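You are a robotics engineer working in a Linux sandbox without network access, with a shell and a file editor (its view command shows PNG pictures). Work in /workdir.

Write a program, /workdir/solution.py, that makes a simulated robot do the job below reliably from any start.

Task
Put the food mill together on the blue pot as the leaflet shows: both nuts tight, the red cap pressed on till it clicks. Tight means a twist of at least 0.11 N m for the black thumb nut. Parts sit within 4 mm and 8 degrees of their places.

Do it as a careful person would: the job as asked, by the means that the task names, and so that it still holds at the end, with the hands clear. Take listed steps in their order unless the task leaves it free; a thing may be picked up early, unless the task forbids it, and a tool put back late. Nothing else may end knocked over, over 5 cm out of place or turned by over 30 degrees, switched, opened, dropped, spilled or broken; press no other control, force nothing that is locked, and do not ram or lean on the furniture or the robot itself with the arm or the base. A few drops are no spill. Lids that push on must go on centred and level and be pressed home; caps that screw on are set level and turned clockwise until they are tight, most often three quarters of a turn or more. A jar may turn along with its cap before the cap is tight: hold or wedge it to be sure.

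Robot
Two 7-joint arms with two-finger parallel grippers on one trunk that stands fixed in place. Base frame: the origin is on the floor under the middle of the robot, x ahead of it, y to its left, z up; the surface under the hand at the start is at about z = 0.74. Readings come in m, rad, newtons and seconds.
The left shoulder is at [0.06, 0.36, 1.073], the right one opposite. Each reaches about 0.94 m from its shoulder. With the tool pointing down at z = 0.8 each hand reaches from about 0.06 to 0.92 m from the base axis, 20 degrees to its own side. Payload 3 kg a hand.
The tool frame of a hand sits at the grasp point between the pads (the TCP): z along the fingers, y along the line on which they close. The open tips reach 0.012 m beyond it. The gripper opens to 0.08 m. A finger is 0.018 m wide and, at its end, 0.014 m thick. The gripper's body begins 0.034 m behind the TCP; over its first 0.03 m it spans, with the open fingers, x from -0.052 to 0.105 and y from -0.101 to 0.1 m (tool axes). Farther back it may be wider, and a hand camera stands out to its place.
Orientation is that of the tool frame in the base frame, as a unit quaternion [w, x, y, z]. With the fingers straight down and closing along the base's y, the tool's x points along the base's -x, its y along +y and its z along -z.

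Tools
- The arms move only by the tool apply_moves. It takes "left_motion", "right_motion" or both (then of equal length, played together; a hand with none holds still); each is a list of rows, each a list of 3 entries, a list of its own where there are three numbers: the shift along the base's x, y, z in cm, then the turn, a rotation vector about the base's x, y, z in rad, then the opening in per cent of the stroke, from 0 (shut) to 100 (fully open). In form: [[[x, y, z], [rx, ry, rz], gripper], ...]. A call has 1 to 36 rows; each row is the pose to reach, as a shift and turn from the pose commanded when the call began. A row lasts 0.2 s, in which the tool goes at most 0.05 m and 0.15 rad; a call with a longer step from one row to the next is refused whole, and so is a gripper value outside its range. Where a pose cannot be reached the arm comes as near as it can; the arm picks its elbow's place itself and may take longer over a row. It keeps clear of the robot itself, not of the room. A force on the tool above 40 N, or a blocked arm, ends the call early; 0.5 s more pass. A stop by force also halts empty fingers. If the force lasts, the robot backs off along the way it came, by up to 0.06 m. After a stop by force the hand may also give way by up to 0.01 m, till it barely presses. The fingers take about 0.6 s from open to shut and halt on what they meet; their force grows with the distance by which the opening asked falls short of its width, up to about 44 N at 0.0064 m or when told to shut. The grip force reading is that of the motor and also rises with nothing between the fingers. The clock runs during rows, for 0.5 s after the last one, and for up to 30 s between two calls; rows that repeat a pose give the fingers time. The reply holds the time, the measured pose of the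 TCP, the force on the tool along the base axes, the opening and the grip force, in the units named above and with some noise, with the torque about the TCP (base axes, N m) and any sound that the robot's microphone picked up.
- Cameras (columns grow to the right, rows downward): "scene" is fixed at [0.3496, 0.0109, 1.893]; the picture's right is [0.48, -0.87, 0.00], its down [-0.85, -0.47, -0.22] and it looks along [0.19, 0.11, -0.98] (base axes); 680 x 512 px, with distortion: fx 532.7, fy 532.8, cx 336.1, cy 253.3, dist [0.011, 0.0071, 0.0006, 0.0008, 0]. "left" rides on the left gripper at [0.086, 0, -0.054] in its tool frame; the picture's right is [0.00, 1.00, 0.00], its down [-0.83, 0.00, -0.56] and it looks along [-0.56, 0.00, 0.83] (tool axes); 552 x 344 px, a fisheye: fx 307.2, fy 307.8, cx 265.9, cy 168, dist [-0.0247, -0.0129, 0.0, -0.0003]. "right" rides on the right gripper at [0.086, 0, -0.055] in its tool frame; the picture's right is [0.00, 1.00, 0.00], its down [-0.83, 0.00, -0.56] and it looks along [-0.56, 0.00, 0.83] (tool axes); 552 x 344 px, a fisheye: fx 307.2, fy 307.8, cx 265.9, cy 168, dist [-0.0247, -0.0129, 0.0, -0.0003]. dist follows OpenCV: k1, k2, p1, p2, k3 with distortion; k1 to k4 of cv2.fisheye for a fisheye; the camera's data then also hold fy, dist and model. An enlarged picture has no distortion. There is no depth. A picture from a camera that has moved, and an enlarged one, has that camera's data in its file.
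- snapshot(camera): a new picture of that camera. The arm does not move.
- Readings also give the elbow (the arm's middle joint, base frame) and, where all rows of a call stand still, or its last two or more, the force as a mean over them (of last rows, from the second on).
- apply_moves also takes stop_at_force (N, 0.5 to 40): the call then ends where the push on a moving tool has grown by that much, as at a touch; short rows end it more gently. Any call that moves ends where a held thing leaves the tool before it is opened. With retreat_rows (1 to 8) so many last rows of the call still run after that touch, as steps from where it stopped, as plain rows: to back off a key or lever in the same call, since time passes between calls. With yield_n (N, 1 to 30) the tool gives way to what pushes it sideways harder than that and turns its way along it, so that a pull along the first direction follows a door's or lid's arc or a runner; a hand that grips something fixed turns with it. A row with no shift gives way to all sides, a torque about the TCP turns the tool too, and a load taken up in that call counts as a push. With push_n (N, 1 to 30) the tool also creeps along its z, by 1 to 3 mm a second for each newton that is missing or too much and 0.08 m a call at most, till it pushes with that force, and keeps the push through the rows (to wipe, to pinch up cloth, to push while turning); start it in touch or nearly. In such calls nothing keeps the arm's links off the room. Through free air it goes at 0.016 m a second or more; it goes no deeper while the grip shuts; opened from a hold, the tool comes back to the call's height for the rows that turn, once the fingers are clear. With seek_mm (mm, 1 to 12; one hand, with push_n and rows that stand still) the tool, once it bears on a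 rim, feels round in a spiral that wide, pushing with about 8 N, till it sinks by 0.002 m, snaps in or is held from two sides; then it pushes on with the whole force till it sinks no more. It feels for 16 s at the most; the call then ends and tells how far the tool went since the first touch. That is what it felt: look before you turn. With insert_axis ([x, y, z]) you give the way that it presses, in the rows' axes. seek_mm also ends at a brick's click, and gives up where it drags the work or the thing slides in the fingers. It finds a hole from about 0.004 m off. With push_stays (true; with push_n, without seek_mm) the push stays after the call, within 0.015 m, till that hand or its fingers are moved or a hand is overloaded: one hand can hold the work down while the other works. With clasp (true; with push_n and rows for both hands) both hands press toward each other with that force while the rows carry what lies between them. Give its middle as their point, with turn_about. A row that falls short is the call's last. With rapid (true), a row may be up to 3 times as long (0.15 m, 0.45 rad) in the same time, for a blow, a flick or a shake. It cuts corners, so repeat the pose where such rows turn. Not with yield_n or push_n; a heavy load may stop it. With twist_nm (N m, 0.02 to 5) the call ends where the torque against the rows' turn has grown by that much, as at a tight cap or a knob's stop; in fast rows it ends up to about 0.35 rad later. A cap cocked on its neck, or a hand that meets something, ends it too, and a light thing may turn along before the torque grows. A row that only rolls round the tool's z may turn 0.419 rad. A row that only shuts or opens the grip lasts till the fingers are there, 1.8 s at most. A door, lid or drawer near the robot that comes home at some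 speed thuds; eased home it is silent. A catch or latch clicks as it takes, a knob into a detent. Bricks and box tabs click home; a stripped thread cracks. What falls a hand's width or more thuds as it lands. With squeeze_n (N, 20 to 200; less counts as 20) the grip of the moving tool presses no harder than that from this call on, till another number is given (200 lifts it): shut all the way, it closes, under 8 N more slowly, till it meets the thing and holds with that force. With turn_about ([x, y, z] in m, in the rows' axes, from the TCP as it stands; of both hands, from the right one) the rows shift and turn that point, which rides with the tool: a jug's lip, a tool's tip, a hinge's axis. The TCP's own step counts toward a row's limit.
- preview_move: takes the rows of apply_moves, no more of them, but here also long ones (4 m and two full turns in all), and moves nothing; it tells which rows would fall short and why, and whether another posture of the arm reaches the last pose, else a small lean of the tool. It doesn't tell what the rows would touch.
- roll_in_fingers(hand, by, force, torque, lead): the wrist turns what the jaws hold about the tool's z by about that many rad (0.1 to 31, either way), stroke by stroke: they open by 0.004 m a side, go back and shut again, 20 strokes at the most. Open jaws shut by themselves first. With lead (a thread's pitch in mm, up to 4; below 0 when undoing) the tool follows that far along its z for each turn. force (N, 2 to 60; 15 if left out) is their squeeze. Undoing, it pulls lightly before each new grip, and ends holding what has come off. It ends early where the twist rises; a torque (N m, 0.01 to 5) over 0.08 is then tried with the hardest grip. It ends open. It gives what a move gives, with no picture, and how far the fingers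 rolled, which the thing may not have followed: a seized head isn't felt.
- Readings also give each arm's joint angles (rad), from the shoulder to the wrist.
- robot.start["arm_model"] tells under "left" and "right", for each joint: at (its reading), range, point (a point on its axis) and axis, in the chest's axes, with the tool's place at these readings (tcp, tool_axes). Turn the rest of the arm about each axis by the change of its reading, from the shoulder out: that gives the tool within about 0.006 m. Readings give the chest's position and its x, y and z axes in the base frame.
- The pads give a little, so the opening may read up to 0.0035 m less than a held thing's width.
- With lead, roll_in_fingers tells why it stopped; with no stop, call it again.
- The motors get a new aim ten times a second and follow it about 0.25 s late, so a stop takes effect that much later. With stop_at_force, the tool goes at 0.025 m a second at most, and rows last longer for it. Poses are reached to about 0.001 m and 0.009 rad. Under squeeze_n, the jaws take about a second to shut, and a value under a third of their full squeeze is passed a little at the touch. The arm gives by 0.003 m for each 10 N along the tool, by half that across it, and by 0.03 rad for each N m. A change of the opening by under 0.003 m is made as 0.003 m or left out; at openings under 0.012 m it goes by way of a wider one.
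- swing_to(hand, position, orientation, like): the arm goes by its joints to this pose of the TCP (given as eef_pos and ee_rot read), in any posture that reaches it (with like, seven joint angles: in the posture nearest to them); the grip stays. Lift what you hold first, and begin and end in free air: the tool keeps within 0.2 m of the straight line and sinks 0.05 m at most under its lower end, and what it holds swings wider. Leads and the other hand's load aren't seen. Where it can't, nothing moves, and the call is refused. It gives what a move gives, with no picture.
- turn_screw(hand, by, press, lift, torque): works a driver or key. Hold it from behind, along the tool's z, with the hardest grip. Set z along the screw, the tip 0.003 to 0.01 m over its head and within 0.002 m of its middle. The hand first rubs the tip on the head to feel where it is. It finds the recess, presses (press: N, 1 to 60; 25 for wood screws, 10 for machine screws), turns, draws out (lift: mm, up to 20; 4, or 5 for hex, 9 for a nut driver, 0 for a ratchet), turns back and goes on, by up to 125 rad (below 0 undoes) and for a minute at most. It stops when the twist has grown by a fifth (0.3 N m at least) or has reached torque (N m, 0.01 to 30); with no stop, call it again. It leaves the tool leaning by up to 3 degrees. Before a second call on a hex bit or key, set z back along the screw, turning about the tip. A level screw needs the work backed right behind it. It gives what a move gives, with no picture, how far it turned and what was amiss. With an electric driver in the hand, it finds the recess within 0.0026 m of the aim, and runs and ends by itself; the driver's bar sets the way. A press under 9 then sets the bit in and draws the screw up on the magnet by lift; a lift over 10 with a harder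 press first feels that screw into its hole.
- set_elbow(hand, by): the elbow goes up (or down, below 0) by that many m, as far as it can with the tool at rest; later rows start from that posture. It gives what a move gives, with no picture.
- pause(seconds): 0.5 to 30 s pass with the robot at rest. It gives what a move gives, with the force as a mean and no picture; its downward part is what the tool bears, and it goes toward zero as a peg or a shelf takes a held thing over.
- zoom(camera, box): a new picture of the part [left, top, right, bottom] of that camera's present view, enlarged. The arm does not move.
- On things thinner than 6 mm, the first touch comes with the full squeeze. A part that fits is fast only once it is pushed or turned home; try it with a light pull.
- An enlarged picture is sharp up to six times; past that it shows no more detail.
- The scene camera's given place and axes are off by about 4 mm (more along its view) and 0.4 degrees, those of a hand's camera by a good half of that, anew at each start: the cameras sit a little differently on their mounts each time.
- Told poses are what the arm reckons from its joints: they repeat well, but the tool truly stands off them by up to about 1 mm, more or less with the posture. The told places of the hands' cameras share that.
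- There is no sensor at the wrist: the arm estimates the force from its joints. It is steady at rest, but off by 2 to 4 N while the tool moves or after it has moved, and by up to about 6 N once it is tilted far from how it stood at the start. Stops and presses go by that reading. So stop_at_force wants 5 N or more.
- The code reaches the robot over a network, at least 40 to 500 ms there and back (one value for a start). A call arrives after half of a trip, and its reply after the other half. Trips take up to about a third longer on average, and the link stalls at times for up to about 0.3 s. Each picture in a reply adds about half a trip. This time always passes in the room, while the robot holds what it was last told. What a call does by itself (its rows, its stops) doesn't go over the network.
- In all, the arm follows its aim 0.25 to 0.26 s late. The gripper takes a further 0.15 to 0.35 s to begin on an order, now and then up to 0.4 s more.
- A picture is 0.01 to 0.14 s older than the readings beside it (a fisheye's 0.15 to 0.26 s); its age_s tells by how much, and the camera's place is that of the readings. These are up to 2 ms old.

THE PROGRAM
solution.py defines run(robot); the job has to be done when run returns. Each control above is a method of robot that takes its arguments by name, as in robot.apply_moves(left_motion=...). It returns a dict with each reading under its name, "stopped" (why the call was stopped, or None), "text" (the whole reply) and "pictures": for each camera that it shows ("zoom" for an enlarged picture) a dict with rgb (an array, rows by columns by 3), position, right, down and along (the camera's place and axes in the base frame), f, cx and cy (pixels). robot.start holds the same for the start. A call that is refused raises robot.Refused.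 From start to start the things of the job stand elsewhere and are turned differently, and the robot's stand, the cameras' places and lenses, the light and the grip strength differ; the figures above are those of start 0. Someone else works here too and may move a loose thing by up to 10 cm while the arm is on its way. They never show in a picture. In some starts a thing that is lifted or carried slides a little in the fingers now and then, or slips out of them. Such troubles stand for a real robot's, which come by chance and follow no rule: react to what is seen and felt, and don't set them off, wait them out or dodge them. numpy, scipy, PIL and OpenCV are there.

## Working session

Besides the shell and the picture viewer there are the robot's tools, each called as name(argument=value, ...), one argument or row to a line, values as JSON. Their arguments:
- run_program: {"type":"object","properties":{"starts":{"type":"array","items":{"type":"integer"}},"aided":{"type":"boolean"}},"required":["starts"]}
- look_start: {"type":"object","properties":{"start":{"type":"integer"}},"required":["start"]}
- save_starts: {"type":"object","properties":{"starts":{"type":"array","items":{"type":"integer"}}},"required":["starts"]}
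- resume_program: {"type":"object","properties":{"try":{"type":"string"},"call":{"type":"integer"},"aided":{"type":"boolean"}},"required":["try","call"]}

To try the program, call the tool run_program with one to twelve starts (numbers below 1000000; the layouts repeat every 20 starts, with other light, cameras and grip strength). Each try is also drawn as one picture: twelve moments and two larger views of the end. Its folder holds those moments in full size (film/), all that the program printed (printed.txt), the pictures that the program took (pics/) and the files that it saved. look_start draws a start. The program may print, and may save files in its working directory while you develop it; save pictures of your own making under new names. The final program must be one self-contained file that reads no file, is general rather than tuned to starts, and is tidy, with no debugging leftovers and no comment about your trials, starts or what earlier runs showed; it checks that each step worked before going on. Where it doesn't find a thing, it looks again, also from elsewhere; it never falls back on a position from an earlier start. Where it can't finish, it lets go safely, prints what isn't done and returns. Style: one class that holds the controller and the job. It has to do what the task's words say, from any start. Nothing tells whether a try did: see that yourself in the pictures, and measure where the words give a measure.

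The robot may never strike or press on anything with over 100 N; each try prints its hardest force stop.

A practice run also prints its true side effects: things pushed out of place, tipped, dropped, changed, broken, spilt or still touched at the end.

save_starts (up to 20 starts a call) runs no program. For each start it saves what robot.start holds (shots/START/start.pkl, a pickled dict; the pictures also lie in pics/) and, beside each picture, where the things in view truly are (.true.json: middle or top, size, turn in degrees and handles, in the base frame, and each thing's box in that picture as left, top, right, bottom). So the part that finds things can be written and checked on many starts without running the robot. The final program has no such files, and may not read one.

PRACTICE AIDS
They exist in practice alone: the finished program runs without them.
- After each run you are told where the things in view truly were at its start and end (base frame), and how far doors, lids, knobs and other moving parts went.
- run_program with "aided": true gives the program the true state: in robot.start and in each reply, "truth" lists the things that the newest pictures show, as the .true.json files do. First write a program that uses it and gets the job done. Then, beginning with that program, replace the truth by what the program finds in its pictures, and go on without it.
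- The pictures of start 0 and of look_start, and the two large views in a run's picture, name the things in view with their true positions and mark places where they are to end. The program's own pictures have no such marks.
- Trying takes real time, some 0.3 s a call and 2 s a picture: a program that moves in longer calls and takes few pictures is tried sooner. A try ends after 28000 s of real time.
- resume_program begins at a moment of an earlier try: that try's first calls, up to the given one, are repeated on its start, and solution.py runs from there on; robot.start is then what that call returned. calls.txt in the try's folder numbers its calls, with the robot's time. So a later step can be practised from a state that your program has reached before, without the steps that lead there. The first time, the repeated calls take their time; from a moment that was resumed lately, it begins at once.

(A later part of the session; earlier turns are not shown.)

```bash
cd /workdir && sed -n 331,700p src/50_job.py
```

```text
        """The easiest hand and upright tool pose, in the part's frame, on the axis of a seated part."""
        found = []
        for hand in SIDES:
            for turn in np.arange(0, 2 * np.pi, turn_step):
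                grasp = shift(z=height) @ spin(turn) @ TOOL_DOWN
                tool = levelled(self.at[name]) @ grasp
                around = self.clearance(hand, tool, opening, without=name)
                found.append((strain(hand, tool) + max(0, 1 - around / (5 * MM)), hand, grasp))
        return min(found, key=lambda entry: entry[0])[1:]

    def seat(self, name, yaw=0.0):
        """Where a part belongs, turned as near to a yaw as the leaflet allows."""
        spec = STEPS[name]
        entry = (self.at[spec.base] @ spec.seat @ shift(z=spec.entry))[:3, 3]
        if spec.guide in self.at:
            guide = self.at[spec.guide]
            entry[:2] = carry(guide, (0, 0, entry[2] - guide[2, 3]))[:2]
        if name in ("paddle", "bar", "crank"):
            wanted = yaw_of(self.at["paddle"]) + np.pi / 2 if name == "crank" else yaw_of(self.at["hopper"])
            yaw += wrap(wanted - yaw, np.pi)
        return pose(entry - spec.entry * UP, yaw * UP)

    def plan_fitting(self, name):
        """The hand, grasp and final yaw with which a part can go straight to its seat, if any."""
        spec, best = STEPS[name], (np.inf, None)
        yaws = {round(wrap(yaw_of(self.seat(name, yaw))), 3) for yaw in np.arange(24) * 15 * DEG}
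        if name == "hopper":
            yaws = azimuth("left", self.at["pot"][:3, 3]) + np.array([-105, -90, -75, 75, 90, 105]) * DEG
        seats = [(yaw, self.seat(name, yaw)) for yaw in sorted(yaws)]
        for cost, hand, grasp, angle in self.grasps(name, 25 * DEG):
            cost += abs(angle) / (15 * DEG) + handicap(name, grasp)
            if cost >= best[0]:
                continue
            options = [(max(strain(hand, seat @ shift(z=rise) @ grasp) for rise in (0, spec.entry + 0.08)), yaw, seat)
                       for yaw, seat in seats]
            for extra, yaw, seat in sorted(options, key=lambda entry: entry[0]):
                if cost + extra >= best[0]:
                    break
                tool = seat @ shift(z=spec.drop) @ grasp
                if self.clearance(hand, tool, spec.width + 10 * MM, without=name) > 0.7 * MM:
                    best = cost + extra, (hand, grasp, yaw)
        return best[1]

    def resting_spots(self, name, origin):
        """Free spots for a part within the left hand's reach, each with a cost, the best first."""
        radius = length(shape_of(name).cloud[:, :2]).max()
        others = np.vstack([carry(at, shape_of(other).cloud)[:, :2] for other, at in self.at.items() if other != name])
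        found = []
        for spot, flat in self.free_spots:
            room = length(others - spot).min() - radius
            cost = strain("left", pose(np.r_[spot, TABLE], azimuth("left", spot) * UP) @ TOOL_DOWN)
            cost += length(spot - origin[:2, 3]) + max(0, 1 - room / 0.07) + max(0, 1 - flat / (radius + 0.02))
            if room > 10 * MM and np.isfinite(cost):
                found.append((cost, spot))
        return sorted(found, key=lambda entry: entry[0])

    def plan_transfer(self, name):
        """The hand, grasp and resting pose that make a part easier to take: nearer, upright, or turned."""
        part, best = shape_of(name), (np.inf, None)
        spots = self.resting_spots(name, self.at[name])[:40:2]
        for cost, hand, grasp, angle in self.grasps(name, np.pi):
            tilt, extra = release_tilt(name, angle)
            cost += extra
            stance = pose(turn=grasp[:3, 1] * tilt)
            stance[2, 3] = TABLE - carry(stance, part.cloud)[:, 2].min()
            for extra, spot in spots:
                for heading in np.arange(12) * 30 * DEG * (cost + extra < best[0]):
                    rest = shift(*spot) @ spin(heading) @ stance
                    total = cost + extra + strain(hand, rest @ grasp)
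                    if name == "crank":
                        total += strain("left", levelled(rest) @ TOOL_DOWN)
                    if total < best[0] and self.clearance(hand, rest @ grasp, WIDE_OPEN, without=name) > 10 * MM:
                        best = total, (hand, grasp, rest)
        if best[1] is None:
            raise RuntimeError(f"no hand can take the {name}")
        return best[1]

    # ----------------------------------------------------------- handling

    def close_on(self, name, hand, tool, width):
        """Bring the open fingers down around a part, and shut them. A board's edge may stop them a little high."""
        self.openings[hand] = width + FINGER_PLAY
        self.go(hand, tool @ shift(z=-28 * MM), step=15 * MM, settle=1)
        self.feel(hand, tool, force=8, step=3 * MM)
        arrived = length((self.tool(hand) - tool)[:3, 3]) < (7 if kind_of(name) in TINTS else 4) * MM
        if arrived:
            self.set_opening(hand, 0)
        if not arrived or abs(self.width(hand) - width) > 2.5 * MM:
            self.let_go(name, hand)
            raise RuntimeError(f"the fingers missed the {name}")

    def let_go(self, name, hand):
        """Open as wide as there is room for, and draw back."""
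        openings = STEPS[name].width + np.array([36, 26, 16]) * MM
        roomy = [wide for wide in openings if self.clearance(hand, self.tool(hand), wide, without=name) > 3 * MM]
        self.set_opening(hand, max(roomy, default=STEPS[name].width + 11 * MM))
        self.go(hand, self.tool(hand) @ shift(z=-PICK_GAP), step=15 * MM, settle=0)

    def approach(self, name, hand, grasp):
        """Hover at a part and look once more at how it lies."""
        self.openings[hand] = STEPS[name].width + FINGER_PLAY + 20 * MM * (name != "hopper")
        self.travel(hand, self.at[name] @ grasp @ shift(z=-PICK_GAP))
        at, quality = self.refine(name, [self.view_of(name, hand, 12 * MM)], 4, 3,
                                  1.5 if tilt_of(self.at[name]) < 35 * DEG else 4, 3)
        if quality < 0.5:
            raise RuntimeError(f"the {name} is no longer where it was")
        self.at[name] = levelled(at) if tilt_of(self.at[name]) < 2.5 * DEG else at

    def pick(self, name, hand, grasp):
        self.tried[hand].append(self.at[name] @ grasp)
        self.approach(name, hand, grasp)
        self.close_on(name, hand, self.at[name] @ grasp, STEPS[name].width)
        self.clicked = False
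        at = self.at.pop(name)
        self.load = SimpleNamespace(name=name, hand=hand, pose=inverse(self.tool(hand)) @ at, origin=at)
        self.go(hand, shift(z=30 * MM) @ self.tool(hand), step=10 * MM, settle=0)

    def measure_load(self):
        """Find how the part lies in the fingers; it may have slid along the pads or swung between them."""
        load = self.load
        tool, part = self.tool(load.hand), shape_of(load.name)
        start = tool @ load.pose
        view = self.view(load.hand, carry(start, part.middle), max(0.9 * part.radius, 35 * MM), load.name)
        turn = min(part.period / 2, (15 if kind_of(load.name) == "nut" else 4) * DEG)
        closing = start[:3, :3].T @ tool[:3, 1]
        frame = pose(tool[:3, 3], rotvec(start @ spin(np.arctan2(closing[1], closing[0]) - np.pi / 2)))
        at, quality = start, 0.0
        for slide, swing, tries in ((1, 0.5, 500), (7, 0.5, 3000), (7, 14, 9000)):
            spread = [slide * MM, MM, slide * MM, min(swing, 2) * DEG, swing * DEG, turn]
            found = fit(part, start, [view], spread, tool if load.name == "hopper" else frame, tries)
            if found[1] > quality + 0.04:
                at, quality = found
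        if quality < 0.5:
            raise RuntimeError(f"the {load.name} doesn't lie in the fingers as it should")
        load.pose = inverse(tool) @ at

    def release(self):
        load, self.load = self.load, None
        self.at[load.name] = self.tool(load.hand) @ load.pose
        self.let_go(load.name, load.hand)

    def set_down(self, rest):
        """Lower the load onto the table or a board, and let it go."""
        hand, tool = self.load.hand, rest @ inverse(self.load.pose)
        self.travel(hand, shift(z=BOARD + 12 * MM) @ tool, settle=0)
        self.feel(hand, shift(z=-2 * MM) @ tool)
        self.release()

    def over(self, name, grasp, height=0.0):
        """The upright tool's pose at a height over its grasp on a seated part."""
        point = carry(self.at[name], grasp[:3, 3])
        return pose(point + height * UP, rotvec(levelled(self.at[name]) @ grasp))

    def over_seat(self, yaw, height):
        """The tool's pose that holds the load at a height over its seat."""
        return self.seat(self.load.name, yaw) @ shift(z=height) @ inverse(self.load.pose)

    def line_up(self, yaw):
        """Bring the load over its seat, and measure both."""
        name = self.load.name
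        spec = STEPS[name]
        top = max(carry(self.at[other], shape_of(other).cloud)[:, 2].max() for other in self.seated)
        high = max(spec.entry + 2 * LOOK_GAP, top + LOOK_GAP - self.seat(name)[2, 3])
        self.look_around(self.load.hand, filter(None, (spec.base, spec.guide)),
                         lambda side: self.over_seat(yaw, high if side else spec.entry + LOOK_GAP))

    def insert(self, yaw, nudge):
        """Lower the load onto its seat by feel, trying a nudge to each side where it catches; true once it is down."""
        hand, spec = self.load.hand, STEPS[self.load.name]
        height = spec.entry
        for way in NUDGES:
            self.home_in(hand, shift(*nudge * way) @ self.over_seat(yaw, height + 2.5 * MM))
            bottom = self.over_seat(yaw, spec.drop or -1.5 * MM)
            self.feel(hand, at_height(self.tool(hand), bottom[2, 3]))
            height = (self.tool(hand) - self.over_seat(yaw, 0))[2, 3]
            if height < spec.drop + 2.5 * MM:
                return True
        self.go(hand, self.over_seat(yaw, spec.entry + LOOK_GAP), step=10 * MM, settle=0)
        return False

    def eccentricity(self, paddle):
        """The horizontal way from the hopper's axis to the paddle's shoulder."""
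        return (carry(paddle, (0, 0, 62 * MM)) - carry(self.at["hopper"], (0, 0, 60 * MM)))[:2]

    def drag_to_middle(self, hand, paddle):
        """With the paddle in the fingers, slide it and the disc to the hopper's axis."""
        change = shift(*-self.eccentricity(paddle))
        self.home_in(hand, change @ self.tool(hand))
        for name in {"disc", "paddle", "sleeve"} & set(self.seated):
            self.at[name] = change @ self.at[name]

    def put_in_place(self, yaw):
        """Fit the load to its seat and let it go."""
        name, hand = self.load.name, self.load.hand
        for nudge in (0.7 * MM, 1.2 * MM):
            self.line_up(yaw)
            if self.insert(yaw, nudge):
                if name == "paddle":
                    self.go(hand, shift(z=MM) @ self.tool(hand), settle=0)
                    self.drag_to_middle(hand, self.tool(hand) @ self.load.pose)
                self.release()
                return
            if name == "bar" and length(self.eccentricity(self.at["paddle"])) > 0.8 * MM:
                break
        raise RuntimeError(f"the {name} won't go into its place")

    def sits(self, name, rise=None):
        """Whether a part, as last seen, is on its seat or no more than a rise over it."""
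        at = self.at[name]
        error = inverse(self.seat(name, yaw_of(at))) @ at
        return (length(error[:2, 3]) < 7 * MM and -5 * MM < error[2, 3] < (rise or STEPS[name].drop + 2.5 * MM)
                and length(rotvec(error)) < {"nut": 25, "crank": 10, "cap": 10}.get(kind_of(name), 5) * DEG)

    # -------------------------------------------------------------- steps

    def install(self, name):
        """Bring a part to its seat, by way of a better spot if need be, until it is seen to sit."""
        self.seated = [other for other in self.seated if other != name]
        if name == "bar" and (name not in self.at or apart(self.at[name], self.at["hopper"]) > 0.05):
            self.centre_paddle()
        for _ in range(6):
            for hand in filter(self.twisted, SIDES):
                self.park(hand)
            self.locate(name)
            if self.sits(name):
                self.seated.append(name)
                return
            plan = self.plan_fitting(name)
            hand, grasp, goal = plan or self.plan_transfer(name)
            self.pick(name, hand, grasp)
            if plan:
                self.put_in_place(goal)
            else:
                self.set_down(goal)
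        raise RuntimeError(f"the {name} doesn't stay in its place")

    def centre_paddle(self):
        """The bar only passes the paddle's shoulder if that is in the middle; take it there by its square."""
        hand, grasp = self.upright_grasp("paddle", 76 * MM, 0.03, 90 * DEG)
        self.openings[hand] = 0.05
        self.look_around(hand, ("hopper", "paddle"), lambda side: self.over("paddle", grasp, PICK_GAP))
        if length(self.eccentricity(self.at["paddle"])) > 0.5 * MM:
            self.close_on("paddle", hand, self.over("paddle", grasp), 6.6 * MM)
            self.drag_to_middle(hand, self.at["paddle"])
            self.let_go("paddle", hand)

    def tighten(self, name):
        """Screw a nut down until the torque no longer turns it, and see that it bears on the bar."""
        spec = STEPS[name]
        hand, grasp = self.upright_grasp(name, spec.grip, spec.width + FINGER_PLAY)
        self.openings[hand] = 0.06
        self.look_around(hand, [name], lambda side: self.over(name, grasp, 28 * MM))
        self.close_on(name, hand, self.over(name, grasp), spec.width)
        twists = 0
        for _ in range(6):
            self.reply = self.robot.roll_in_fingers(hand=hand, by=20, force=15, torque=NUT_TORQUE, lead=1)
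            stopped = self.reply["stopped"] or ""
            twists = twists + 1 if "torque asked" in stopped else 0
            if twists == 2 or (stopped and not twists):
                break
        self.let_go(name, hand)
        self.find_mill()
        if twists < 2:
            raise RuntimeError(f"{name} isn't tight yet")
        self.at[name] = at_height(self.at[name], self.seat(name)[2, 3])
        self.look_around(hand, [name], lambda side: self.over(name, grasp, 28 * MM))
        if not self.sits(name, 2 * MM):
            raise RuntimeError(f"{name} doesn't bear on the bar")

    def press_cap(self, name):
        """Press the cap down with the shut finger tips, harder each time, until it clicks."""
        hand, grasp = self.upright_grasp(name, shape_of(name).height + FINGER_TIP, 0)
        self.openings[hand] = 0
        for force in CAP_FORCES:
            if not self.clicked:
                self.travel(hand, self.over(name, grasp, 8 * MM), settle=4)
                self.feel(hand, self.over(name, grasp, -15 * MM), force)
        self.travel(hand, self.over(name, grasp, PICK_GAP), settle=0)
        self.openings[hand] = 0.06
        self.look_around(hand, [name], lambda side: self.over(name, grasp, PICK_GAP))
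        if not self.sits(name, (2.5 if self.clicked else 1) * MM):
            raise RuntimeError("the cap hasn't clicked home")

    def free_hands(self):
        """Put a load back, or on a free spot if it didn't stand on its own, and open the fingers."""
        load = self.load
        if load and self.width(load.hand) > STEPS[load.name].width / 2:
            rests = []
            if load.origin[2, 3] > TABLE + BOARD + 1.5 * MM:
                rests = [pose(np.r_[spot, TABLE], yaw_of(load.origin) * UP)
                         for _, spot in self.resting_spots(load.name, load.origin)]
            rests = [rest for rest in rests if np.isfinite(strain(load.hand, rest @ inverse(load.pose)))]
            self.set_down((rests + [load.origin])[0])
        elif load:
            self.load, self.at[load.name] = None, load.origin
        for hand in SIDES:
            if self.openings[hand] == 0:
                self.set_opening(hand, self.width(hand) + 30 * MM)

    def recover(self):
        self.free_hands()
        self.find_mill()

    def do_step(self, name):
        """Find the pot, or fit a part and make it fast."""
        if name == "pot":
            self.survey()
            self.locate(name)
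            self.seated.append(name)
            return
        self.install(name)
        if kind_of(name) == "nut":
            self.tighten(name)
        if name == "cap":
            self.press_cap(name)

    def persist(self, name):
        """Try a step until it has worked; false if it never does."""
        for attempt in range(8):
            try:
                if attempt:
                    self.recover()
                self.do_step(name)
                return True
            except (RuntimeError, self.robot.Refused) as trouble:
                print(f"{name}: {trouble}")
        return False

    def withdraw(self):
        """Put down whatever is still held, and take both hands away."""
        for action in (self.free_hands, lambda: self.park("left"), lambda: self.park("right")):
            try:
                action()
            except (RuntimeError, self.robot.Refused) as trouble:
                print(f"taking the hands away: {trouble}")

    def assemble(self):
        """Do the steps in their order, as far as they can be done."""
        steps = ["pot", *STEPS]
        while steps and self.persist(steps[0]):
            steps.pop(0)
        self.withdraw()
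        print("not done: " + ", ".join(steps) if steps else "the food mill is together")


def run(robot):
    FoodMill(robot).assemble()
```

```bash
cd /workdir && cat dev/hooks.py dev/lg.sh dev/ins.py dev/t20.py; ls runs | tail -30
```

```text
# ======================= DEV HOOKS =======================
import pickle, time, os, traceback
np.set_printoptions(precision=1, suppress=True, linewidth=200)
LOG = open('log.txt', 'w')
_print = print
def log(*a): _print(*a, file=LOG, flush=True)
TROUBLES = [0]; MAX_TROUBLES = 5
class Enough(BaseException): pass
def print(*a):
    _print(*a); log('!!', *a); TROUBLES[0] += 1
    if TROUBLES[0] == MAX_TROUBLES: raise Enough()
class Spy:
    def __init__(s, r): s.r = r; s.n = 0; s.truth = r.start.get('truth', []); s.start = r.start; s.Refused = r.Refused; s.t = 0
    def __getattr__(s, k):
        f = getattr(s.r, k)
        def g(**kw):
            r = f(**kw); s.n += 1; s.t = r.get('t', s.t)
            if r.get('truth'): s.truth = r['truth']
            extra = [x for x in r['text'].split('\n') if not x.startswith(('left_', 'right_', 'chest', 't:', 'left joints', 'right joints', 'stops so', 'stopped in'))]
            if k not in ('zoom', 'snapshot'):
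                h = s.h = kw.get('hand') or ('left' if 'left_motion' in kw else 'right' if 'right_motion' in kw else vars(s).get('h', 'left'))
                o = {a: b for a, b in kw.items() if 'motion' not in a}
                if r.get('stopped'): extra.append('STOP ' + str(r['stopped'])[:80])
                if r.get('heard'): extra.append('HEARD ' + repr(r['heard']))
                if o or extra or VERBOSE: log(f'    #{s.n} t={s.t} {h[0]}', np.array(r[h + '_eef_pos']) * 1000, 'w', r[h + '_gripper_width'], 'F', r[h + '_ft_force'], 'M', r[h + '_ft_torque'], o or '', ' | '.join(extra)[:300])
            return r
        return g
VERBOSE = False
_fit = fit; NF = [0]; CUR = {}
def overlay(part, at, view):
    im = view.rgb.copy(); im = (im * min(3.0, max(1.0, 110 / max(np.median(im), 1)))).clip(0, 255).astype(np.uint8); vis = visible(part, at, view)
    if vis.sum() < 1: return im
    px, n = project(part.edges[vis], at[None], view); off, c = nearest_edges(view, px[0], n[0], 2.5)
    for p, nn, o, cc in zip(px[0], n[0], off, c):
        t = nn[::-1] * [1, -1] * 2.0
        cv2.line(im, tuple(((p - t) * 16).astype(int)), tuple(((p + t) * 16).astype(int)), (0, 255, 0) if abs(o) < 1.3 and cc > 0.03 else (255, 0, 255), 1, cv2.LINE_AA, 4)
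    return im[::-1, ::-1]
def fit(part, start, views, spread, frame=None, tries=1500):
    t0 = time.process_time(); at, q = _fit(part, start, views, spread, frame, tries); NF[0] += 1
    k = ([k for k, v in SHAPES.items() if v is part] + ['fingers'])[0]; spy = CUR['spy']
    tr = [t for t in spy.truth if t['name'].split()[-1] == k and 'centre' in t]; e = ''
    if tr:
        mid = carry(at, part.middle); t = min(tr, key=lambda t: length(mid - t['centre']))
        e = f"err {(mid - t['centre']) * 1000} T.tilt {t['tilt']} T.yaw {t['yaw']}"
    log(f'  fit{NF[0]} #{spy.n} {k} q={q:.2f} at', at[:3, 3] * 1000, 'moved', (at - start)[:3, 3] * 1000, f'tilt {tilt_of(at) / DEG:.1f} yaw {yaw_of(at) / DEG:.1f}', e, f'{time.process_time() - t0:.1f}s')
    pickle.dump(dict(kind=k, start=start, spread=spread, frame=frame, tries=tries, at=at, q=q, truth=tr, views=[dict(jpg=cv2.imencode('.jpg', v.rgb, [1, 95])[1], camera=v.camera, f=v.f, centre=v.centre, blockers=v.blockers) for v in views]), open(f'fit{NF[0]:03d}_{k}.pkl', 'wb'))
    ims = [overlay(part, at, v) for v in views]; H = max(i.shape[0] for i in ims)
    cv2.imwrite(f'fit{NF[0]:03d}_{k}.jpg', np.hstack([np.pad(i, ((0, H - i.shape[0]), (0, 0), (0, 0))) for i in ims])[..., ::-1])
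    return at, q
def traced(name):
    f = getattr(FoodMill, name)
    def g(self, *a, **k):
        log(f'{name} #{self.robot.n} t={self.robot.t} cpu={time.process_time():.0f}', *[x for x in a if isinstance(x, (str, float))], *(['J', [self.reply[h + '_joint angles'][:3] for h in SIDES]] if name in ('install', 'line_up') else []))
        if name in ('install', 'tighten', 'press_cap', 'line_up', 'insert'):
            pickle.dump({k: v for k, v in vars(self).items() if k not in ('robot', 'reply')}, open(f'state_{self.robot.n + CUR.get("n0", 0)}_{name}.pkl', 'wb'))
        if name == 'drag_to_middle': log('   ecc drag', self.eccentricity(a[1]) * 1000)
        r = f(self, *a, **k)
        if name == 'line_up' and self.load.name in ('paddle', 'bar'): log('   ecc', self.eccentricity(self.at['paddle']) * 1000 if self.load.name == 'bar' else (self.at['disc'] - self.at['hopper'])[:2, 3] * 1000)
        if name == 'centre_paddle': log('   ecc after', self.eccentricity(self.at['paddle']) * 1000)
        if name == 'survey': log('   ', {k: (v[:3, 3] * 1000).round().tolist() for k, v in self.at.items()}, len(self.free_spots))
        if name.startswith('plan') and r: log('   ->', r[0], 'pitch/yaw at pick', np.degrees(tool_angles(r[0], self.at[a[0]] @ r[1])[0]), round(np.degrees(tool_angles(r[0], self.at[a[0]] @ r[1])[1])), 'goal', round(np.degrees(r[2])) if np.isscalar(r[2]) else (r[2][:3, 3] * 1000, round(tilt_of(r[2]) / DEG)))
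        return r
    setattr(FoodMill, name, g)
for _n in ('survey', 'install', 'pick', 'line_up', 'insert', 'set_down', 'plan_fitting', 'plan_transfer', 'tighten', 'press_cap', 'release', 'centre_paddle', 'drag_to_middle', 'find_mill', 'recover'):
    if hasattr(FoodMill, _n): traced(_n)
def run(robot):
    spy = CUR['spy'] = Spy(robot); t0 = time.time()
    try:
        dev_main(spy)
    except Enough: pass
    except Exception:
        TROUBLES[0] = 99; print(traceback.format_exc()[-1500:])
    TROUBLES[0] = 99; print(f'end t={spy.t} calls={spy.n} cpu={time.process_time():.0f} real={time.time() - t0:.0f}')
def resumed(spy, path):
    m = FoodMill.__new__(FoodMill); m.robot, m.reply = spy, spy.start; vars(m).update(pickle.load(open(path, 'rb'))); vars(m).setdefault('tried', {h: [] for h in SIDES})
    CUR['n0'] = int(os.path.basename(path).split('_')[1]); m.reply = spy.pause(seconds=0.5); return m
def dev_main(spy): FoodMill(spy).assemble()
#!/bin/bash
# lg.sh run pattern before after
grep -n -B${3:-8} -A${4:-8} -m${5:-1} -E "$2" /workdir/runs/$1/log.txt | sed -E "s/\{'stop_at_force': ([0-9]+)\}/sf\1/; s/ T\.tilt/ Tt/; s/ T\.yaw/ Ty/; s/ [0-9.]+s$//; s/ +/ /g" | cut -c1-${W:-250}
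import re,sys,glob
for f in sorted(glob.glob(f'/workdir/runs/{sys.argv[1]}_start*/log.txt'),key=lambda s:int(s.split('start')[1].split('/')[0])):
    out=[]; name=None; taps=None
    for l in open(f):
        if l.startswith('pick '): name=' '.join(l.split('cpu=')[1].split()[1:-1])+l.split()[-1][0].upper()
        if taps is not None and not l.startswith(' '):
            out.append(f'{name}:'+(','.join(taps) if len(taps)>1 else 'ok')); taps=None
        if l.startswith('insert'): taps=[]
        if taps is not None and 'stop_at_force' in l: taps.append(re.search(r'\[[^\]]* ([\d.]+) *\]',l)[1].split('.')[0])
        if 'ecc' in l: out.append('<'+re.sub(' +',' ',l.strip().replace('ecc',''))+'>')
        if l.startswith('set_down'): out.append(f'{name}:down')
        if l.startswith('!!'): out.append('!!'+l[3:60].strip())
        if 'HEARD' in l: out.append(l.split('HEARD')[1].strip())
    print(f.split('/')[-2],*out)
import sys,pickle,glob,time; sys.path.insert(0,'/workdir')
sys.path.insert(0,"/workdir/dev"); from lib import *
np.set_printoptions(precision=3,suppress=True,linewidth=200)
def st(p):
    m=FoodMill.__new__(FoodMill); vars(m).update(pickle.load(open(p,'rb'))); vars(m).setdefault('tried',{'left':[],'right':[]}); return m
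def show(m,name):
    t=time.time(); r=m.plan_fitting(name)
    kind='fit'
    if not r:
        kind='transfer'
        try: r=m.plan_transfer(name)
        except RuntimeError as e: print(name,e); return
    l,y=tool_angles(r[0],m.at[name]@r[1])
    print(name,kind,r[0],'lean',np.degrees(l).round(),'yaw',round(np.degrees(y)),'pitch',round(180-tilt_of(r[1])/DEG), round(np.degrees(r[2])) if kind=='fit' else (r[2][:3,3],round(tilt_of(r[2])/DEG)),f'{time.time()-t:.1f}s')
018_start4
018_start5
018_start6
018_start7
019_start0
020_start4
021_start4
022_start4
023_start0
023_start10
023_start11
023_start2
023_start3
023_start5
023_start6
023_start7
023_start8
023_start9
024_start1
024_start12
024_start13
024_start14
024_start15
024_start16
024_start17
024_start18
024_start19
024_start4
024_start6
024_start9
```

```bash
cd /workdir && python3 dev/ins.py 024; echo; W=220 dev/lg.sh 024_start9 '^!!' 22 3 5
```

```text
024_start1 hopperL:ok discR:down discL:ok < [-0. -0.8]> paddleL:ok < drag [-0.2 -0.4]> sleeveL:ok < drag [ 0.1 -0.8]> < after [0. 0.]> < [-0.7 -0.1]> barL:ok nut 1L:ok nut 2R:ok crankL:ok capR:ok 'snap' !!the food mill is together !!end t=915.9 calls=387 cpu=66 real=1095
024_start4 hopperL:ok discR:ok < [0.4 1.4]> paddleL:ok < drag [0.9 1.5]> sleeveR:907,895,895,895,895,895,895 sleeveR:895,895,895,896,895,895,859 < drag [-1.1 0.6]> < after [0. 0.]> < [ 0.3 -0.1]> barL:ok nut 1L:ok !!nut 1: nut 1 doesn't bear on the bar nut 2L:ok crankL:ok crankL:909,909,885 capL:ok 'snap' !!the food mill is together !!end t=1080.6 calls=499 cpu=75 real=1249
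024_start6 hopperL:855,855,851 !!disc: the disc slipped out of the fingers discR:ok < [-0.8 0.1]> paddleR:ok < drag [-0.2 0.7]> sleeveR:896,896,896,861 < drag [-0.6 1.2]> < after [0. 0.]> < [ 1.5 -0.4]> barL:893,892,872 nut 1L:ok nut 2R:down nut 2R:down nut 2L:ok crankL:897,886 capR:ok 'snap' !!the food mill is together !!end t=1077.1 calls=450 cpu=73 real=1216
024_start9 hopperL:ok discR:down !!disc: the disc slipped out of the fingers discR:down discL:ok < [-0.3 0. ]> paddleL:ok < drag [-0.7 0. ]> sleeveL:896,896,861 < after [0.2 0.4]> !!bar: the fingers missed the bar < after [ 0.2 -0.2]> !!bar: the fingers missed the bar < drag [0.4 0.4]> < after [0. 0.]> barL:down !!bar: the bar is no longer where it was < after [-0. -0.1]> < [-0.1 -0. ]> barL:ok nut 1L:ok nut 2L:ok crankR:down !!crank: the crank slipped out of the fingers !!end t=1031.6 calls=475 cpu=92 real=1145
024_start12 hopperL:855,855,851 discL:ok < [-0.1 -1.2]> paddleL:ok < drag [-0.7 -1.6]> sleeveR:ok < drag [1.3 0.3]> < after [0. 0.]> < [-0.4 -0.7]> barL:ok nut 1R:ok nut 2L:ok crankL:ok capL:ok 'snap' !!the food mill is together !!end t=997.2 calls=390 cpu=65 real=1092
024_start13 hopperL:ok discR:down discL:ok !!paddle: the paddle is no longer where it was < [-0.2 -0.6]> paddleL:ok < drag [ 0.8 -0. ]> sleeveL:ok < drag [-1.1 -0.3]> < after [0. 0.]> !!bar: the bar slipped out of the fingers < drag [-1.1 -0.8]> < after [0. 0.]> < [ 0.3 -0.1]> barL:884,873 nut 1L:ok !!nut 1: the nut 1 is no longer where it was !!nut 2: the nut 2 is no longer where it was nut 2L:ok crankL:909,896,884 capL:ok 'snap' !!the food mill is together !!end t=1155.2 calls=510 cpu=96 real=1313
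024_start14 hopperL:853,854,851 discR:ok < [ 0.5 -0.2]> paddleL:ok < drag [ 0.9 -0.1]> !!sleeve: the sleeve is no longer where it was sleeveR:896,896,897,896,861 < drag [-1.8 -0. ]> < after [0. 0.]> < [ 1.1 -0.1]> barL:ok nut 1L:ok nut 2L:ok crankL:ok capL:ok 'snap' !!the food mill is together !!end t=1025.9 calls=448 cpu=74 real=1142
024_start15 hopperL:ok discR:ok < [-0.3 0.9]> paddleL:ok < drag [0.4 1.1]> sleeveR:ok < drag [-1.1 -1. ]> < after [0. 0.]> < [0.9 0.5]> barL:894,894,893,893,874 !!nut 1: the nut 1 is no longer where it was nut 1L:ok !!nut 2: no hand can take the nut 2 !!nut 2: no hand can take the nut 2 !!nut 2: no hand can take the nut 2 !!nut 2: no hand can take the nut 2 !!end t=724.7 calls=329 cpu=85 real=812
024_start16 hopperL:ok discR:ok < [-1.4 -0.1]> paddleR:ok < drag [-1.2 -0.1]> sleeveL:ok < drag [0.8 1.6]> < after [0. 0.]> !!bar: no hand can take the bar < drag [ 1. -0.2]> < after [0. 0.]> !!bar: no hand can take the bar < after [0.5 0.1]> !!bar: no hand can take the bar < drag [0.9 0.1]> < after [0. 0.]> !!bar: no hand can take the bar < after [-0.2 0.3]> !!bar: no hand can take the bar !!end t=395.0 calls=255 cpu=57 real=572
024_start17 hopperL:855,851 discR:ok < [0.4 0.5]> paddleR:ok < drag [0.4 0.3]> sleeveR:ok < drag [-0.5 0.8]> < after [0. 0.]> < [-0.1 0.4]> barL:ok nut 1L:ok !!nut 2: the nut 2 is no longer where it was nut 2R:895,895,895,895,895,895,895 nut 2R:ok crankL:ok capR:ok 'snap' !!the food mill is together !!end t=1197.7 calls=462 cpu=86 real=1228
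024_start18 hopperL:ok discR:ok < [-0.1 0.3]> paddleR:ok < drag [0.2 0.6]> 'thud' !!sleeve: the sleeve slipped out of the fingers !!sleeve: the sleeve is no longer where it was sleeveL:ok < drag [0.2 0.5]> < after [0. 0.]> < [ 1.6 -0.1]> barL:895,885,883,874 nut 1L:ok nut 2R:ok crankR:ok !!crank: the crank slipped out of the fingers !!crank: the crank is nowhere to be seen !!crank: the crank is nowhere to be seen !!end t=1220.0 calls=547 cpu=105 real=1298
024_start19 hopperL:ok discR:836,828 < [ 0.5 -1. ]> paddleR:ok < drag [ 1.3 -1.1]> sleeveL:896,896,896,896,896,861 < drag [-0.8 1. ]> < after [0. 0.]> < [0.3 0.4]> barL:ok nut 1L:ok nut 2R:896,896,896,896,895,896,896 nut 2R:896,895,896,895,896,895,896 !!nut 2: the nut 2 won't go into its place nut 2R:down nut 2R:896,896,896,896,896,896,896 nut 2R:896,896,896,896,896,896,896 !!nut 2: the nut 2 won't go into its place nut 2R:down nut 2R:895,896,895,895,895,896,895 nut 2R:895,895,895,895,896,896,895 !!nut 2: the nut 2 won't go into its place nut 2R:down nut 2R:895,895,895,895,895,895,895 nut 2R:895,895,895,895,895,895,895 !!nut 2: the nut 2 won't go into its place nut 2R:down nut 2R:895,895,895,895,895,895,895 nut 2R:895,895,895,895,895,895,895 !!nut 2: the nut 2 won't go into its place !!end t=1370.8 calls=775 cpu=76 real=1472

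17- fit9 #48 hopper q=0.90 at [684.1 255.1 851.3] moved [0.8 0.1 0.6] tilt 0.5 yaw 93.1 err [ 0.1 -0.5 -0.2] Tt 0 Ty -87.0
18- fit10 #49 pot q=0.85 at [662.9 233.5 740. ] moved [-0. 0.2 0.1] tilt 0.2 yaw -0.0 err [-0. 0.7 0. ] Tt 0 Ty -69.0
19- fit11 #51 pot q=0.92 at [662.9 233.6 740.2] moved [-0.1 0.1 0.2] tilt 0.2 yaw -0.0 err [-0. 0.6 0.2] Tt 0 Ty -69.0
20- fit12 #53 hopper q=0.86 at [663. 234. 834.9] moved [ 0. -0. 0.] tilt 0.1 yaw 93.0 err [0.1 0. 0.4] Tt 0 Ty -87.0
21- fit13 #53 hopper q=0.86 at [663. 234. 834.9] moved [ 0. -0. 0.] tilt 0.1 yaw 93.0 err [0.1 0. 0.4] Tt 0 Ty -87.0
22- fit14 #53 hopper q=0.83 at [663. 234. 834.9] moved [-0. 0. -0.] tilt 0.1 yaw 92.0 err [0.1 0. 0.4] Tt 0 Ty -87.0
23- fit15 #54 pot q=0.87 at [662.8 233.6 740.2] moved [-0.1 -0.1 -0. ] tilt 0.2 yaw -0.0 err [-0. 0.6 0.2] Tt 0 Ty -69.0
24-insert #54 t=72.5 cpu=14 1.6255795887196711 0.0007
25- #59 t=84.1 l [716.1 292.6 850.8] w 0.0038 F [1.2, -2.1, 0.1] M [0.24, -0.12, -0.01] sf6 
26-release #59 t=84.1 cpu=14
27- fit16 #63 hopper q=0.91 at [663.7 233.6 798. ] moved [ 0.2 0.6 -2.2] tilt 0.1 yaw 93.1 err [-0.2 0.6 -2.5] Tt 0 Ty -87.0
28-install #63 t=88.8 cpu=14 disc J [[0.113, 0.23, 0.101], [-0.056, -0.525, -0.627]]
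29- fit17 #66 disc q=0.70 at [ 696.4 -197.7 746.2] moved [ 0.4 0.3 -1.8] tilt 3.6 yaw -0.0 err [ 0.2 -0.2 0.1] Tt 7 Ty 99.0
30- fit18 #66 disc q=0.99 at [ 696.2 -196.5 746. ] moved [ 0.2 1.5 -2. ] tilt 7.2 yaw 0.0 err [ 0.2 0.4 -0.1] Tt 7 Ty 99.0
31-plan_fitting #66 t=97.3 cpu=15 disc
32-plan_transfer #66 t=97.3 cpu=16 disc
33- -> right pitch/yaw at pick [ 7.2 -0.1 0. ] 74 goal (array([680., -60., 740.]), 0)
34-pick #66 t=97.3 cpu=17 disc right
35- fit19 #68 disc q=0.99 at [ 695.8 -196. 746.2] moved [-0.4 0.5 0.2] tilt 7.6 yaw -0.0 err [-0.3 0.8 0.2] Tt 7 Ty 99.0
36- #70 t=107.0 r [ 696. -196.1 768.6] w 0.0329 F [-2.6, 0.0, -0.1] M [0.14, -0.31, 0.08] sf8 
37-set_down #72 t=109.8 cpu=17
38- #73 t=111.0 r [ 693.2 -175.4 870.6] w 0.0 F [1.2, -0.4, -1.0] M [0.16, -0.04, 0.04] STOP stopped in row 4 (right hand): the held thing left the tool; the commanded pose 
39:!! disc: the disc slipped out of the fingers
40-recover #73 t=111.0 cpu=17
41-find_mill #74 t=112.3 cpu=17
42- fit20 #77 hopper q=0.91 at [663.6 233.4 798.5] moved [-0.1 -0.2 0.5] tilt 0.2 yaw 93.2 err [-0.3 0.5 -2. ] Tt 0 Ty -87.0
--
120- #174 t=273.3 l [666.1 230.9 896.3] w 0.0189 F [-0.9, 1.0, 0.8] M [-0.18, -0.05, -0.01] sf6 STOP stopped in row 17 (left hand): the force on the tool changed by as much as was a
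121- #179 t=279.9 l [666.5 231.6 896.4] w 0.0189 F [-1.3, 1.3, 1.2] M [-0.22, -0.01, 0.02] sf6 STOP stopped in row 6 (left hand): the force on the tool changed by as much as was as
122- #182 t=289.8 l [664.9 231.4 861.7] w 0.0189 F [-0.9, 0.1, 0.5] M [-0.06, 0.14, 0.05] sf6 
123-release #182 t=289.8 cpu=35
124- fit62 #186 sleeve q=0.72 at [664.5 233.6 831.8] moved [ 0.7 -0.2 -3.3] tilt 2.7 yaw 14.9 err [0.8 0.8 0.8] Tt 0 Ty -94.0
125- fit63 #186 sleeve q=0.62 at [668.1 232.3 832.2] moved [ 4.4 -1.5 -2.9] tilt 10.2 yaw 14.9 err [2.8 0.1 1. ] Tt 0 Ty -94.0
126-install #186 t=294.9 cpu=36 bar J [[0.077, 0.333, 0.14], [-0.346, -0.457, -0.368]]
127-centre_paddle #186 t=294.9 cpu=36
128- fit64 #188 hopper q=0.93 at [663.4 233.5 799.2] moved [-0.2 -0.3 -0.2] tilt 0.1 yaw 93.1 err [-0.5 0.4 -1.3] Tt 0 Ty -87.0
129- fit65 #190 paddle q=0.85 at [664. 234. 807.8] moved [-0.1 0.3 0.7] tilt 0.2 yaw 92.7 err [0. 0.8 0.8] Tt 0 Ty 93.0
130- fit66 #192 hopper q=0.92 at [663.7 233.8 799.4] moved [0.2 0.3 0.2] tilt 0.3 yaw 93.1 err [-0.2 0.6 -1.1] Tt 0 Ty -87.0
131- fit67 #194 paddle q=0.88 at [663.9 234. 807.9] moved [-0. 0. 0.1] tilt 0.2 yaw 92.8 err [0. 0.9 0.9] Tt 0 Ty 93.0
132- fit68 #196 hopper q=0.94 at [663.7 233.8 799.3] moved [ 0.1 0. -0.1] tilt 0.3 yaw 93.1 err [-0.2 0.6 -1.2] Tt 0 Ty -87.0
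133- fit69 #198 paddle q=0.83 at [663.9 234.1 807.8] moved [-0. 0.1 -0. ] tilt 0.2 yaw 92.7 err [0. 0.9 0.8] Tt 0 Ty 93.0
134- ecc after [0.2 0.4]
135- fit70 #200 bar q=0.98 at [585.8 399.8 744.6] moved [ 1.8 1.8 -3.4] tilt 1.4 yaw 9.4 err [-0.3 -0.3 -0.4] Tt 14 Ty -171.0
136-plan_fitting #200 t=310.3 cpu=40 bar
137-plan_transfer #200 t=310.3 cpu=41 bar
138- -> left pitch/yaw at pick [ 2. -11.8 0. ] 9 goal (array([640., 580., 740.]), 0)
139-pick #200 t=310.3 cpu=42 bar left
140- fit71 #202 bar q=0.84 at [587.1 400.1 743.2] moved [ 1.4 0.3 -1.4] tilt 1.7 yaw 9.2 err [ 1. 0. -1.8] Tt 14 Ty -171.0
141- #204 t=318.9 l [558.5 396.1 762. ] w 0.0375 F [-1.0, 0.6, 0.8] M [0.04, 0.05, -0.06] sf8 STOP stopped in row 11 (left hand): the force on the tool changed by as much as was a
142:!! bar: the fingers missed the bar
143-recover #206 t=321.4 cpu=42
144-find_mill #206 t=321.4 cpu=42
145- fit72 #208 hopper q=0.93 at [663.9 233.6 798.3] moved [ 0.1 -0.3 -1. ] tilt 0.4 yaw 92.9 err [ 0.1 0.7 -2.2] Tt 0 Ty -87.0
146-install #208 t=324.1 cpu=42 bar J [[0.028, 0.234, 0.194], [-0.346, -0.457, -0.368]]
147-centre_paddle #208 t=324.1 cpu=42
148- fit73 #210 hopper q=0.92 at [663.8 233.7 799.1] moved [-0.1 0.2 0.7] tilt 0.1 yaw 93.2 err [-0.2 0.7 -1.4] Tt 0 Ty -87.0
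149- fit74 #212 paddle q=0.87 at [664.3 234.2 807.7] moved [ 0.3 0.4 -0.1] tilt 0.2 yaw 92.8 err [0.4 1.1 0.7] Tt 0 Ty 93.0
150- fit75 #214 hopper q=0.93 at [663.8 233.7 799.2] moved [ 0.1 -0. 0.1] tilt 0.2 yaw 93.1 err [-0.1 0.6 -1.3] Tt 0 Ty -87.0
151- fit76 #216 paddle q=0.84 at [664. 233.6 807. ] moved [-0.3 -0.7 -0.7] tilt 0.3 yaw 93.0 err [ 0.1 0.4 -0. ] Tt 0 Ty 93.0
152- fit77 #218 hopper q=0.95 at [663.9 233.7 799.1] moved [ 0.1 0. -0. ] tilt 0.1 yaw 93.2 err [-0. 0.6 -1.4] Tt 0 Ty -87.0
153- fit78 #220 paddle q=0.82 at [664.1 233.7 807.1] moved [0.1 0.1 0.1] tilt 0.3 yaw 93.0 err [0.2 0.5 0.1] Tt 0 Ty 93.0
154- ecc after [ 0.2 -0.2]
155- fit79 #222 bar q=0.95 at [587.4 400.2 740.9] moved [ 0.2 0.1 -2.2] tilt 2.6 yaw 9.3 err [ 1.2 0.1 -4.1] Tt 13 Ty -171.0
156-plan_fitting #222 t=339.5 cpu=47 bar
157-plan_transfer #222 t=339.5 cpu=48 bar
158- -> left pitch/yaw at pick [ 3.2 -14.2 0. ] -171 goal (array([640., 580., 740.]), 0)
159-pick #222 t=339.5 cpu=48 bar left
160- fit80 #225 bar q=0.93 at [585.6 400.3 741.8] moved [-1.8 0.1 0.9] tilt 1.1 yaw 9.3 err [-0.5 0.3 -3.2] Tt 13 Ty -171.0
161- #227 t=353.1 l [557. 395.2 761.9] w 0.0375 F [-1.2, 0.2, 0.6] M [-0.14, 0.13, 0.07] sf8 STOP stopped in row 11 (left hand): the force on the tool changed by as much as was a
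162:!! bar: the fingers missed the bar
163-recover #229 t=355.8 cpu=49
164-find_mill #229 t=355.8 cpu=49
165- fit81 #232 hopper q=0.99 at [664.2 233.4 798.1] moved [ 0.3 -0.3 -1. ] tilt 0.2 yaw 93.1 err [ 0.1 0.6 -2.4] Tt 0 Ty -87.0
--
172- fit86 #242 hopper q=0.90 at [663.6 233.6 799.3] moved [-0.1 -0.1 -0. ] tilt 0.2 yaw 93.1 err [-0.4 0.5 -1.2] Tt 0 Ty -87.0
173- fit87 #244 paddle q=0.87 at [663.9 234. 807.5] moved [-0. 0.1 -0. ] tilt 0.2 yaw 92.8 err [-0. 0.9 0.5] Tt 0 Ty 93.0
174- #246 t=378.1 l [663.7 233.9 883.3] w 0.0227 F [-1.0, 1.2, -1.4] M [0.0, -0.06, 0.09] sf8 
175-drag_to_middle #247 t=379.3 cpu=54 left
176- ecc drag [0.4 0.4]
177- ecc after [0. 0.]
178- fit88 #255 bar q=0.95 at [586.6 399.6 742.3] moved [ 1.1 -0.7 0.5] tilt 3.0 yaw 9.3 err [ 0.5 -0.5 -2.7] Tt 13 Ty -171.0
179- fit89 #255 bar q=1.00 at [585.8 401. 744.5] moved [0.3 0.7 2.6] tilt 13.0 yaw 9.3 err [-0.1 0.1 -0.6] Tt 13 Ty -171.0
180-plan_fitting #255 t=390.5 cpu=54 bar
181-plan_transfer #255 t=390.5 cpu=55 bar
182- -> left pitch/yaw at pick [ 14.7 -11.2 0. ] 8 goal (array([640., 580., 740.]), 0)
183-pick #255 t=390.5 cpu=56 bar left
184- fit90 #257 bar q=0.99 at [585.7 401.6 744.8] moved [-0.1 0.6 0.4] tilt 13.0 yaw 9.4 err [-0.2 0.7 -0.3] Tt 13 Ty -171.0
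185- #259 t=399.1 l [533.5 388.7 761.2] w 0.0375 F [-2.9, 2.2, 1.2] M [-0.37, 0.08, -0.13] sf8 STOP stopped in row 11 (left hand): the force on the tool changed by as much as was a
186-set_down #261 t=401.8 cpu=56
187- #263 t=408.7 l [594.1 606.6 765.9] w 0.0213 F [-1.9, 1.2, 1.0] M [-0.07, -0.24, 0.09] sf6 STOP stopped in row 17 (left hand): the force on the tool changed by as much as was a
188-release #263 t=408.7 cpu=56
189- fit91 #267 bar q=1.00 at [640.1 579.3 748.1] moved [-0.5 -1.3 0.1] tilt 0.1 yaw -29.8 err [-0.9 0.3 0.1] Tt 0 Ty 150.0
190-plan_fitting #267 t=413.9 cpu=56 bar
191- -> left pitch/yaw at pick [0. 0. 0.] -30 goal -87
192-pick #267 t=413.9 cpu=56 bar left
193- fit92 #269 bar q=0.01 at [640.7 582.8 747.8] moved [ 0.6 3.5 -0.3] tilt 0.0 yaw -29.7 err [-0.3 90.8 -0.2] Tt 0 Ty 152.0
194:!! bar: the bar is no longer where it was
195-recover #269 t=416.8 cpu=57
196-find_mill #269 t=416.8 cpu=57
197- fit93 #271 hopper q=0.92 at [664. 233.8 798.6] moved [ 0.4 0.2 -0.7] tilt 0.3 yaw 93.0 err [ 0.2 0.9 -1.9] Tt 0 Ty -87.0
--
312- fit161 #451 nut q=0.71 at [662.6 137.1 868.4] moved [-0.1 0.7 0.6] tilt 1.0 yaw 63.1 err [0.6 1. 0.4] Tt 0 Ty 63.0
313- fit162 #453 nut q=0.57 at [662.6 137. 868.3] moved [-0. -0.1 -0.1] tilt 1.0 yaw 63.3 err [0.7 0.8 0.3] Tt 0 Ty 63.0
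314-install #453 t=984.3 cpu=90 crank J [[0.089, 0.485, 0.291], [-0.251, -0.473, -0.452]]
315- fit163 #455 crank q=0.91 at [595.7 -52. 747.9] moved [-0.3 2. -0.1] tilt 0.8 yaw 68.4 err [ 0.4 -0. -0.5] Tt 0 Ty 69.0
316- fit164 #455 crank q=0.91 at [595.7 -52. 747.9] moved [-0.3 2. -0.1] tilt 0.8 yaw 68.4 err [ 0.4 -0. -0.5] Tt 0 Ty 69.0
317-plan_fitting #455 t=986.8 cpu=90 crank
318-plan_transfer #455 t=986.8 cpu=90 crank
319- -> right pitch/yaw at pick [0. 0. 0.] 68 goal (array([ 640., -100., 740.]), 0)
320-pick #455 t=986.8 cpu=91 crank right
321- fit165 #458 crank q=0.89 at [595.8 -52.4 748.3] moved [ 0.1 -0.4 0.3] tilt 0.3 yaw 68.7 err [ 0.2 -0.6 0.1] Tt 0 Ty 69.0
322- #460 t=1000.5 r [595.9 -52.2 763. ] w 0.0351 F [-0.7, -0.5, 0.1] M [-0.02, -0.2, 0.15] sf8 
323-set_down #462 t=1003.1 cpu=91
324- #464 t=1010.6 r [640.9 -99.9 763. ] w 0.0194 F [1.3, -0.6, 0.8] M [0.03, 0.14, 0.16] sf6 STOP stopped in row 16 (right hand): the force on the tool changed by as much as was 
325-release #464 t=1010.6 cpu=91
326- fit166 #468 crank q=0.84 at [ 641.1 -100. 748.4] moved [ 0.4 -0.1 0.1] tilt 0.9 yaw -0.5 err [-0.5 -0.1 0.9] Tt 0 Ty 0.0
327- fit167 #468 crank q=0.83 at [ 641.2 -100.1 748.2] moved [ 0.5 -0.3 -0.1] tilt 1.4 yaw -0.1 err [-0.6 -0.3 0.9] Tt 0 Ty 0.0
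328-plan_fitting #468 t=1015.0 cpu=92 crank
329- -> left pitch/yaw at pick [0. 0. 0.] 0 goal 1
330-pick #468 t=1015.0 cpu=92 crank left
331- fit168 #471 crank q=0.81 at [641.6 -99.4 748.3] moved [ 0.6 0.6 -0.1] tilt 0.9 yaw -0.1 err [0. 0.6 0.8] Tt 0 Ty 0.0
332- #473 t=1028.7 l [641.4 -99.1 763.6] w 0.0348 F [-0.6, 1.8, -0.3] M [-0.11, 0.11, 0.17] sf8 
333- #475 t=1031.6 l [641.1 -99. 793.2] w 0.0 F [0.6, 0.4, -0.9] M [-0.09, 0.22, 0.05] STOP stopped in row 4 (left hand): the held thing left the tool; the commanded pose i
334:!! crank: the crank slipped out of the fingers
335-!! end t=1031.6 calls=475 cpu=92 real=1145
```

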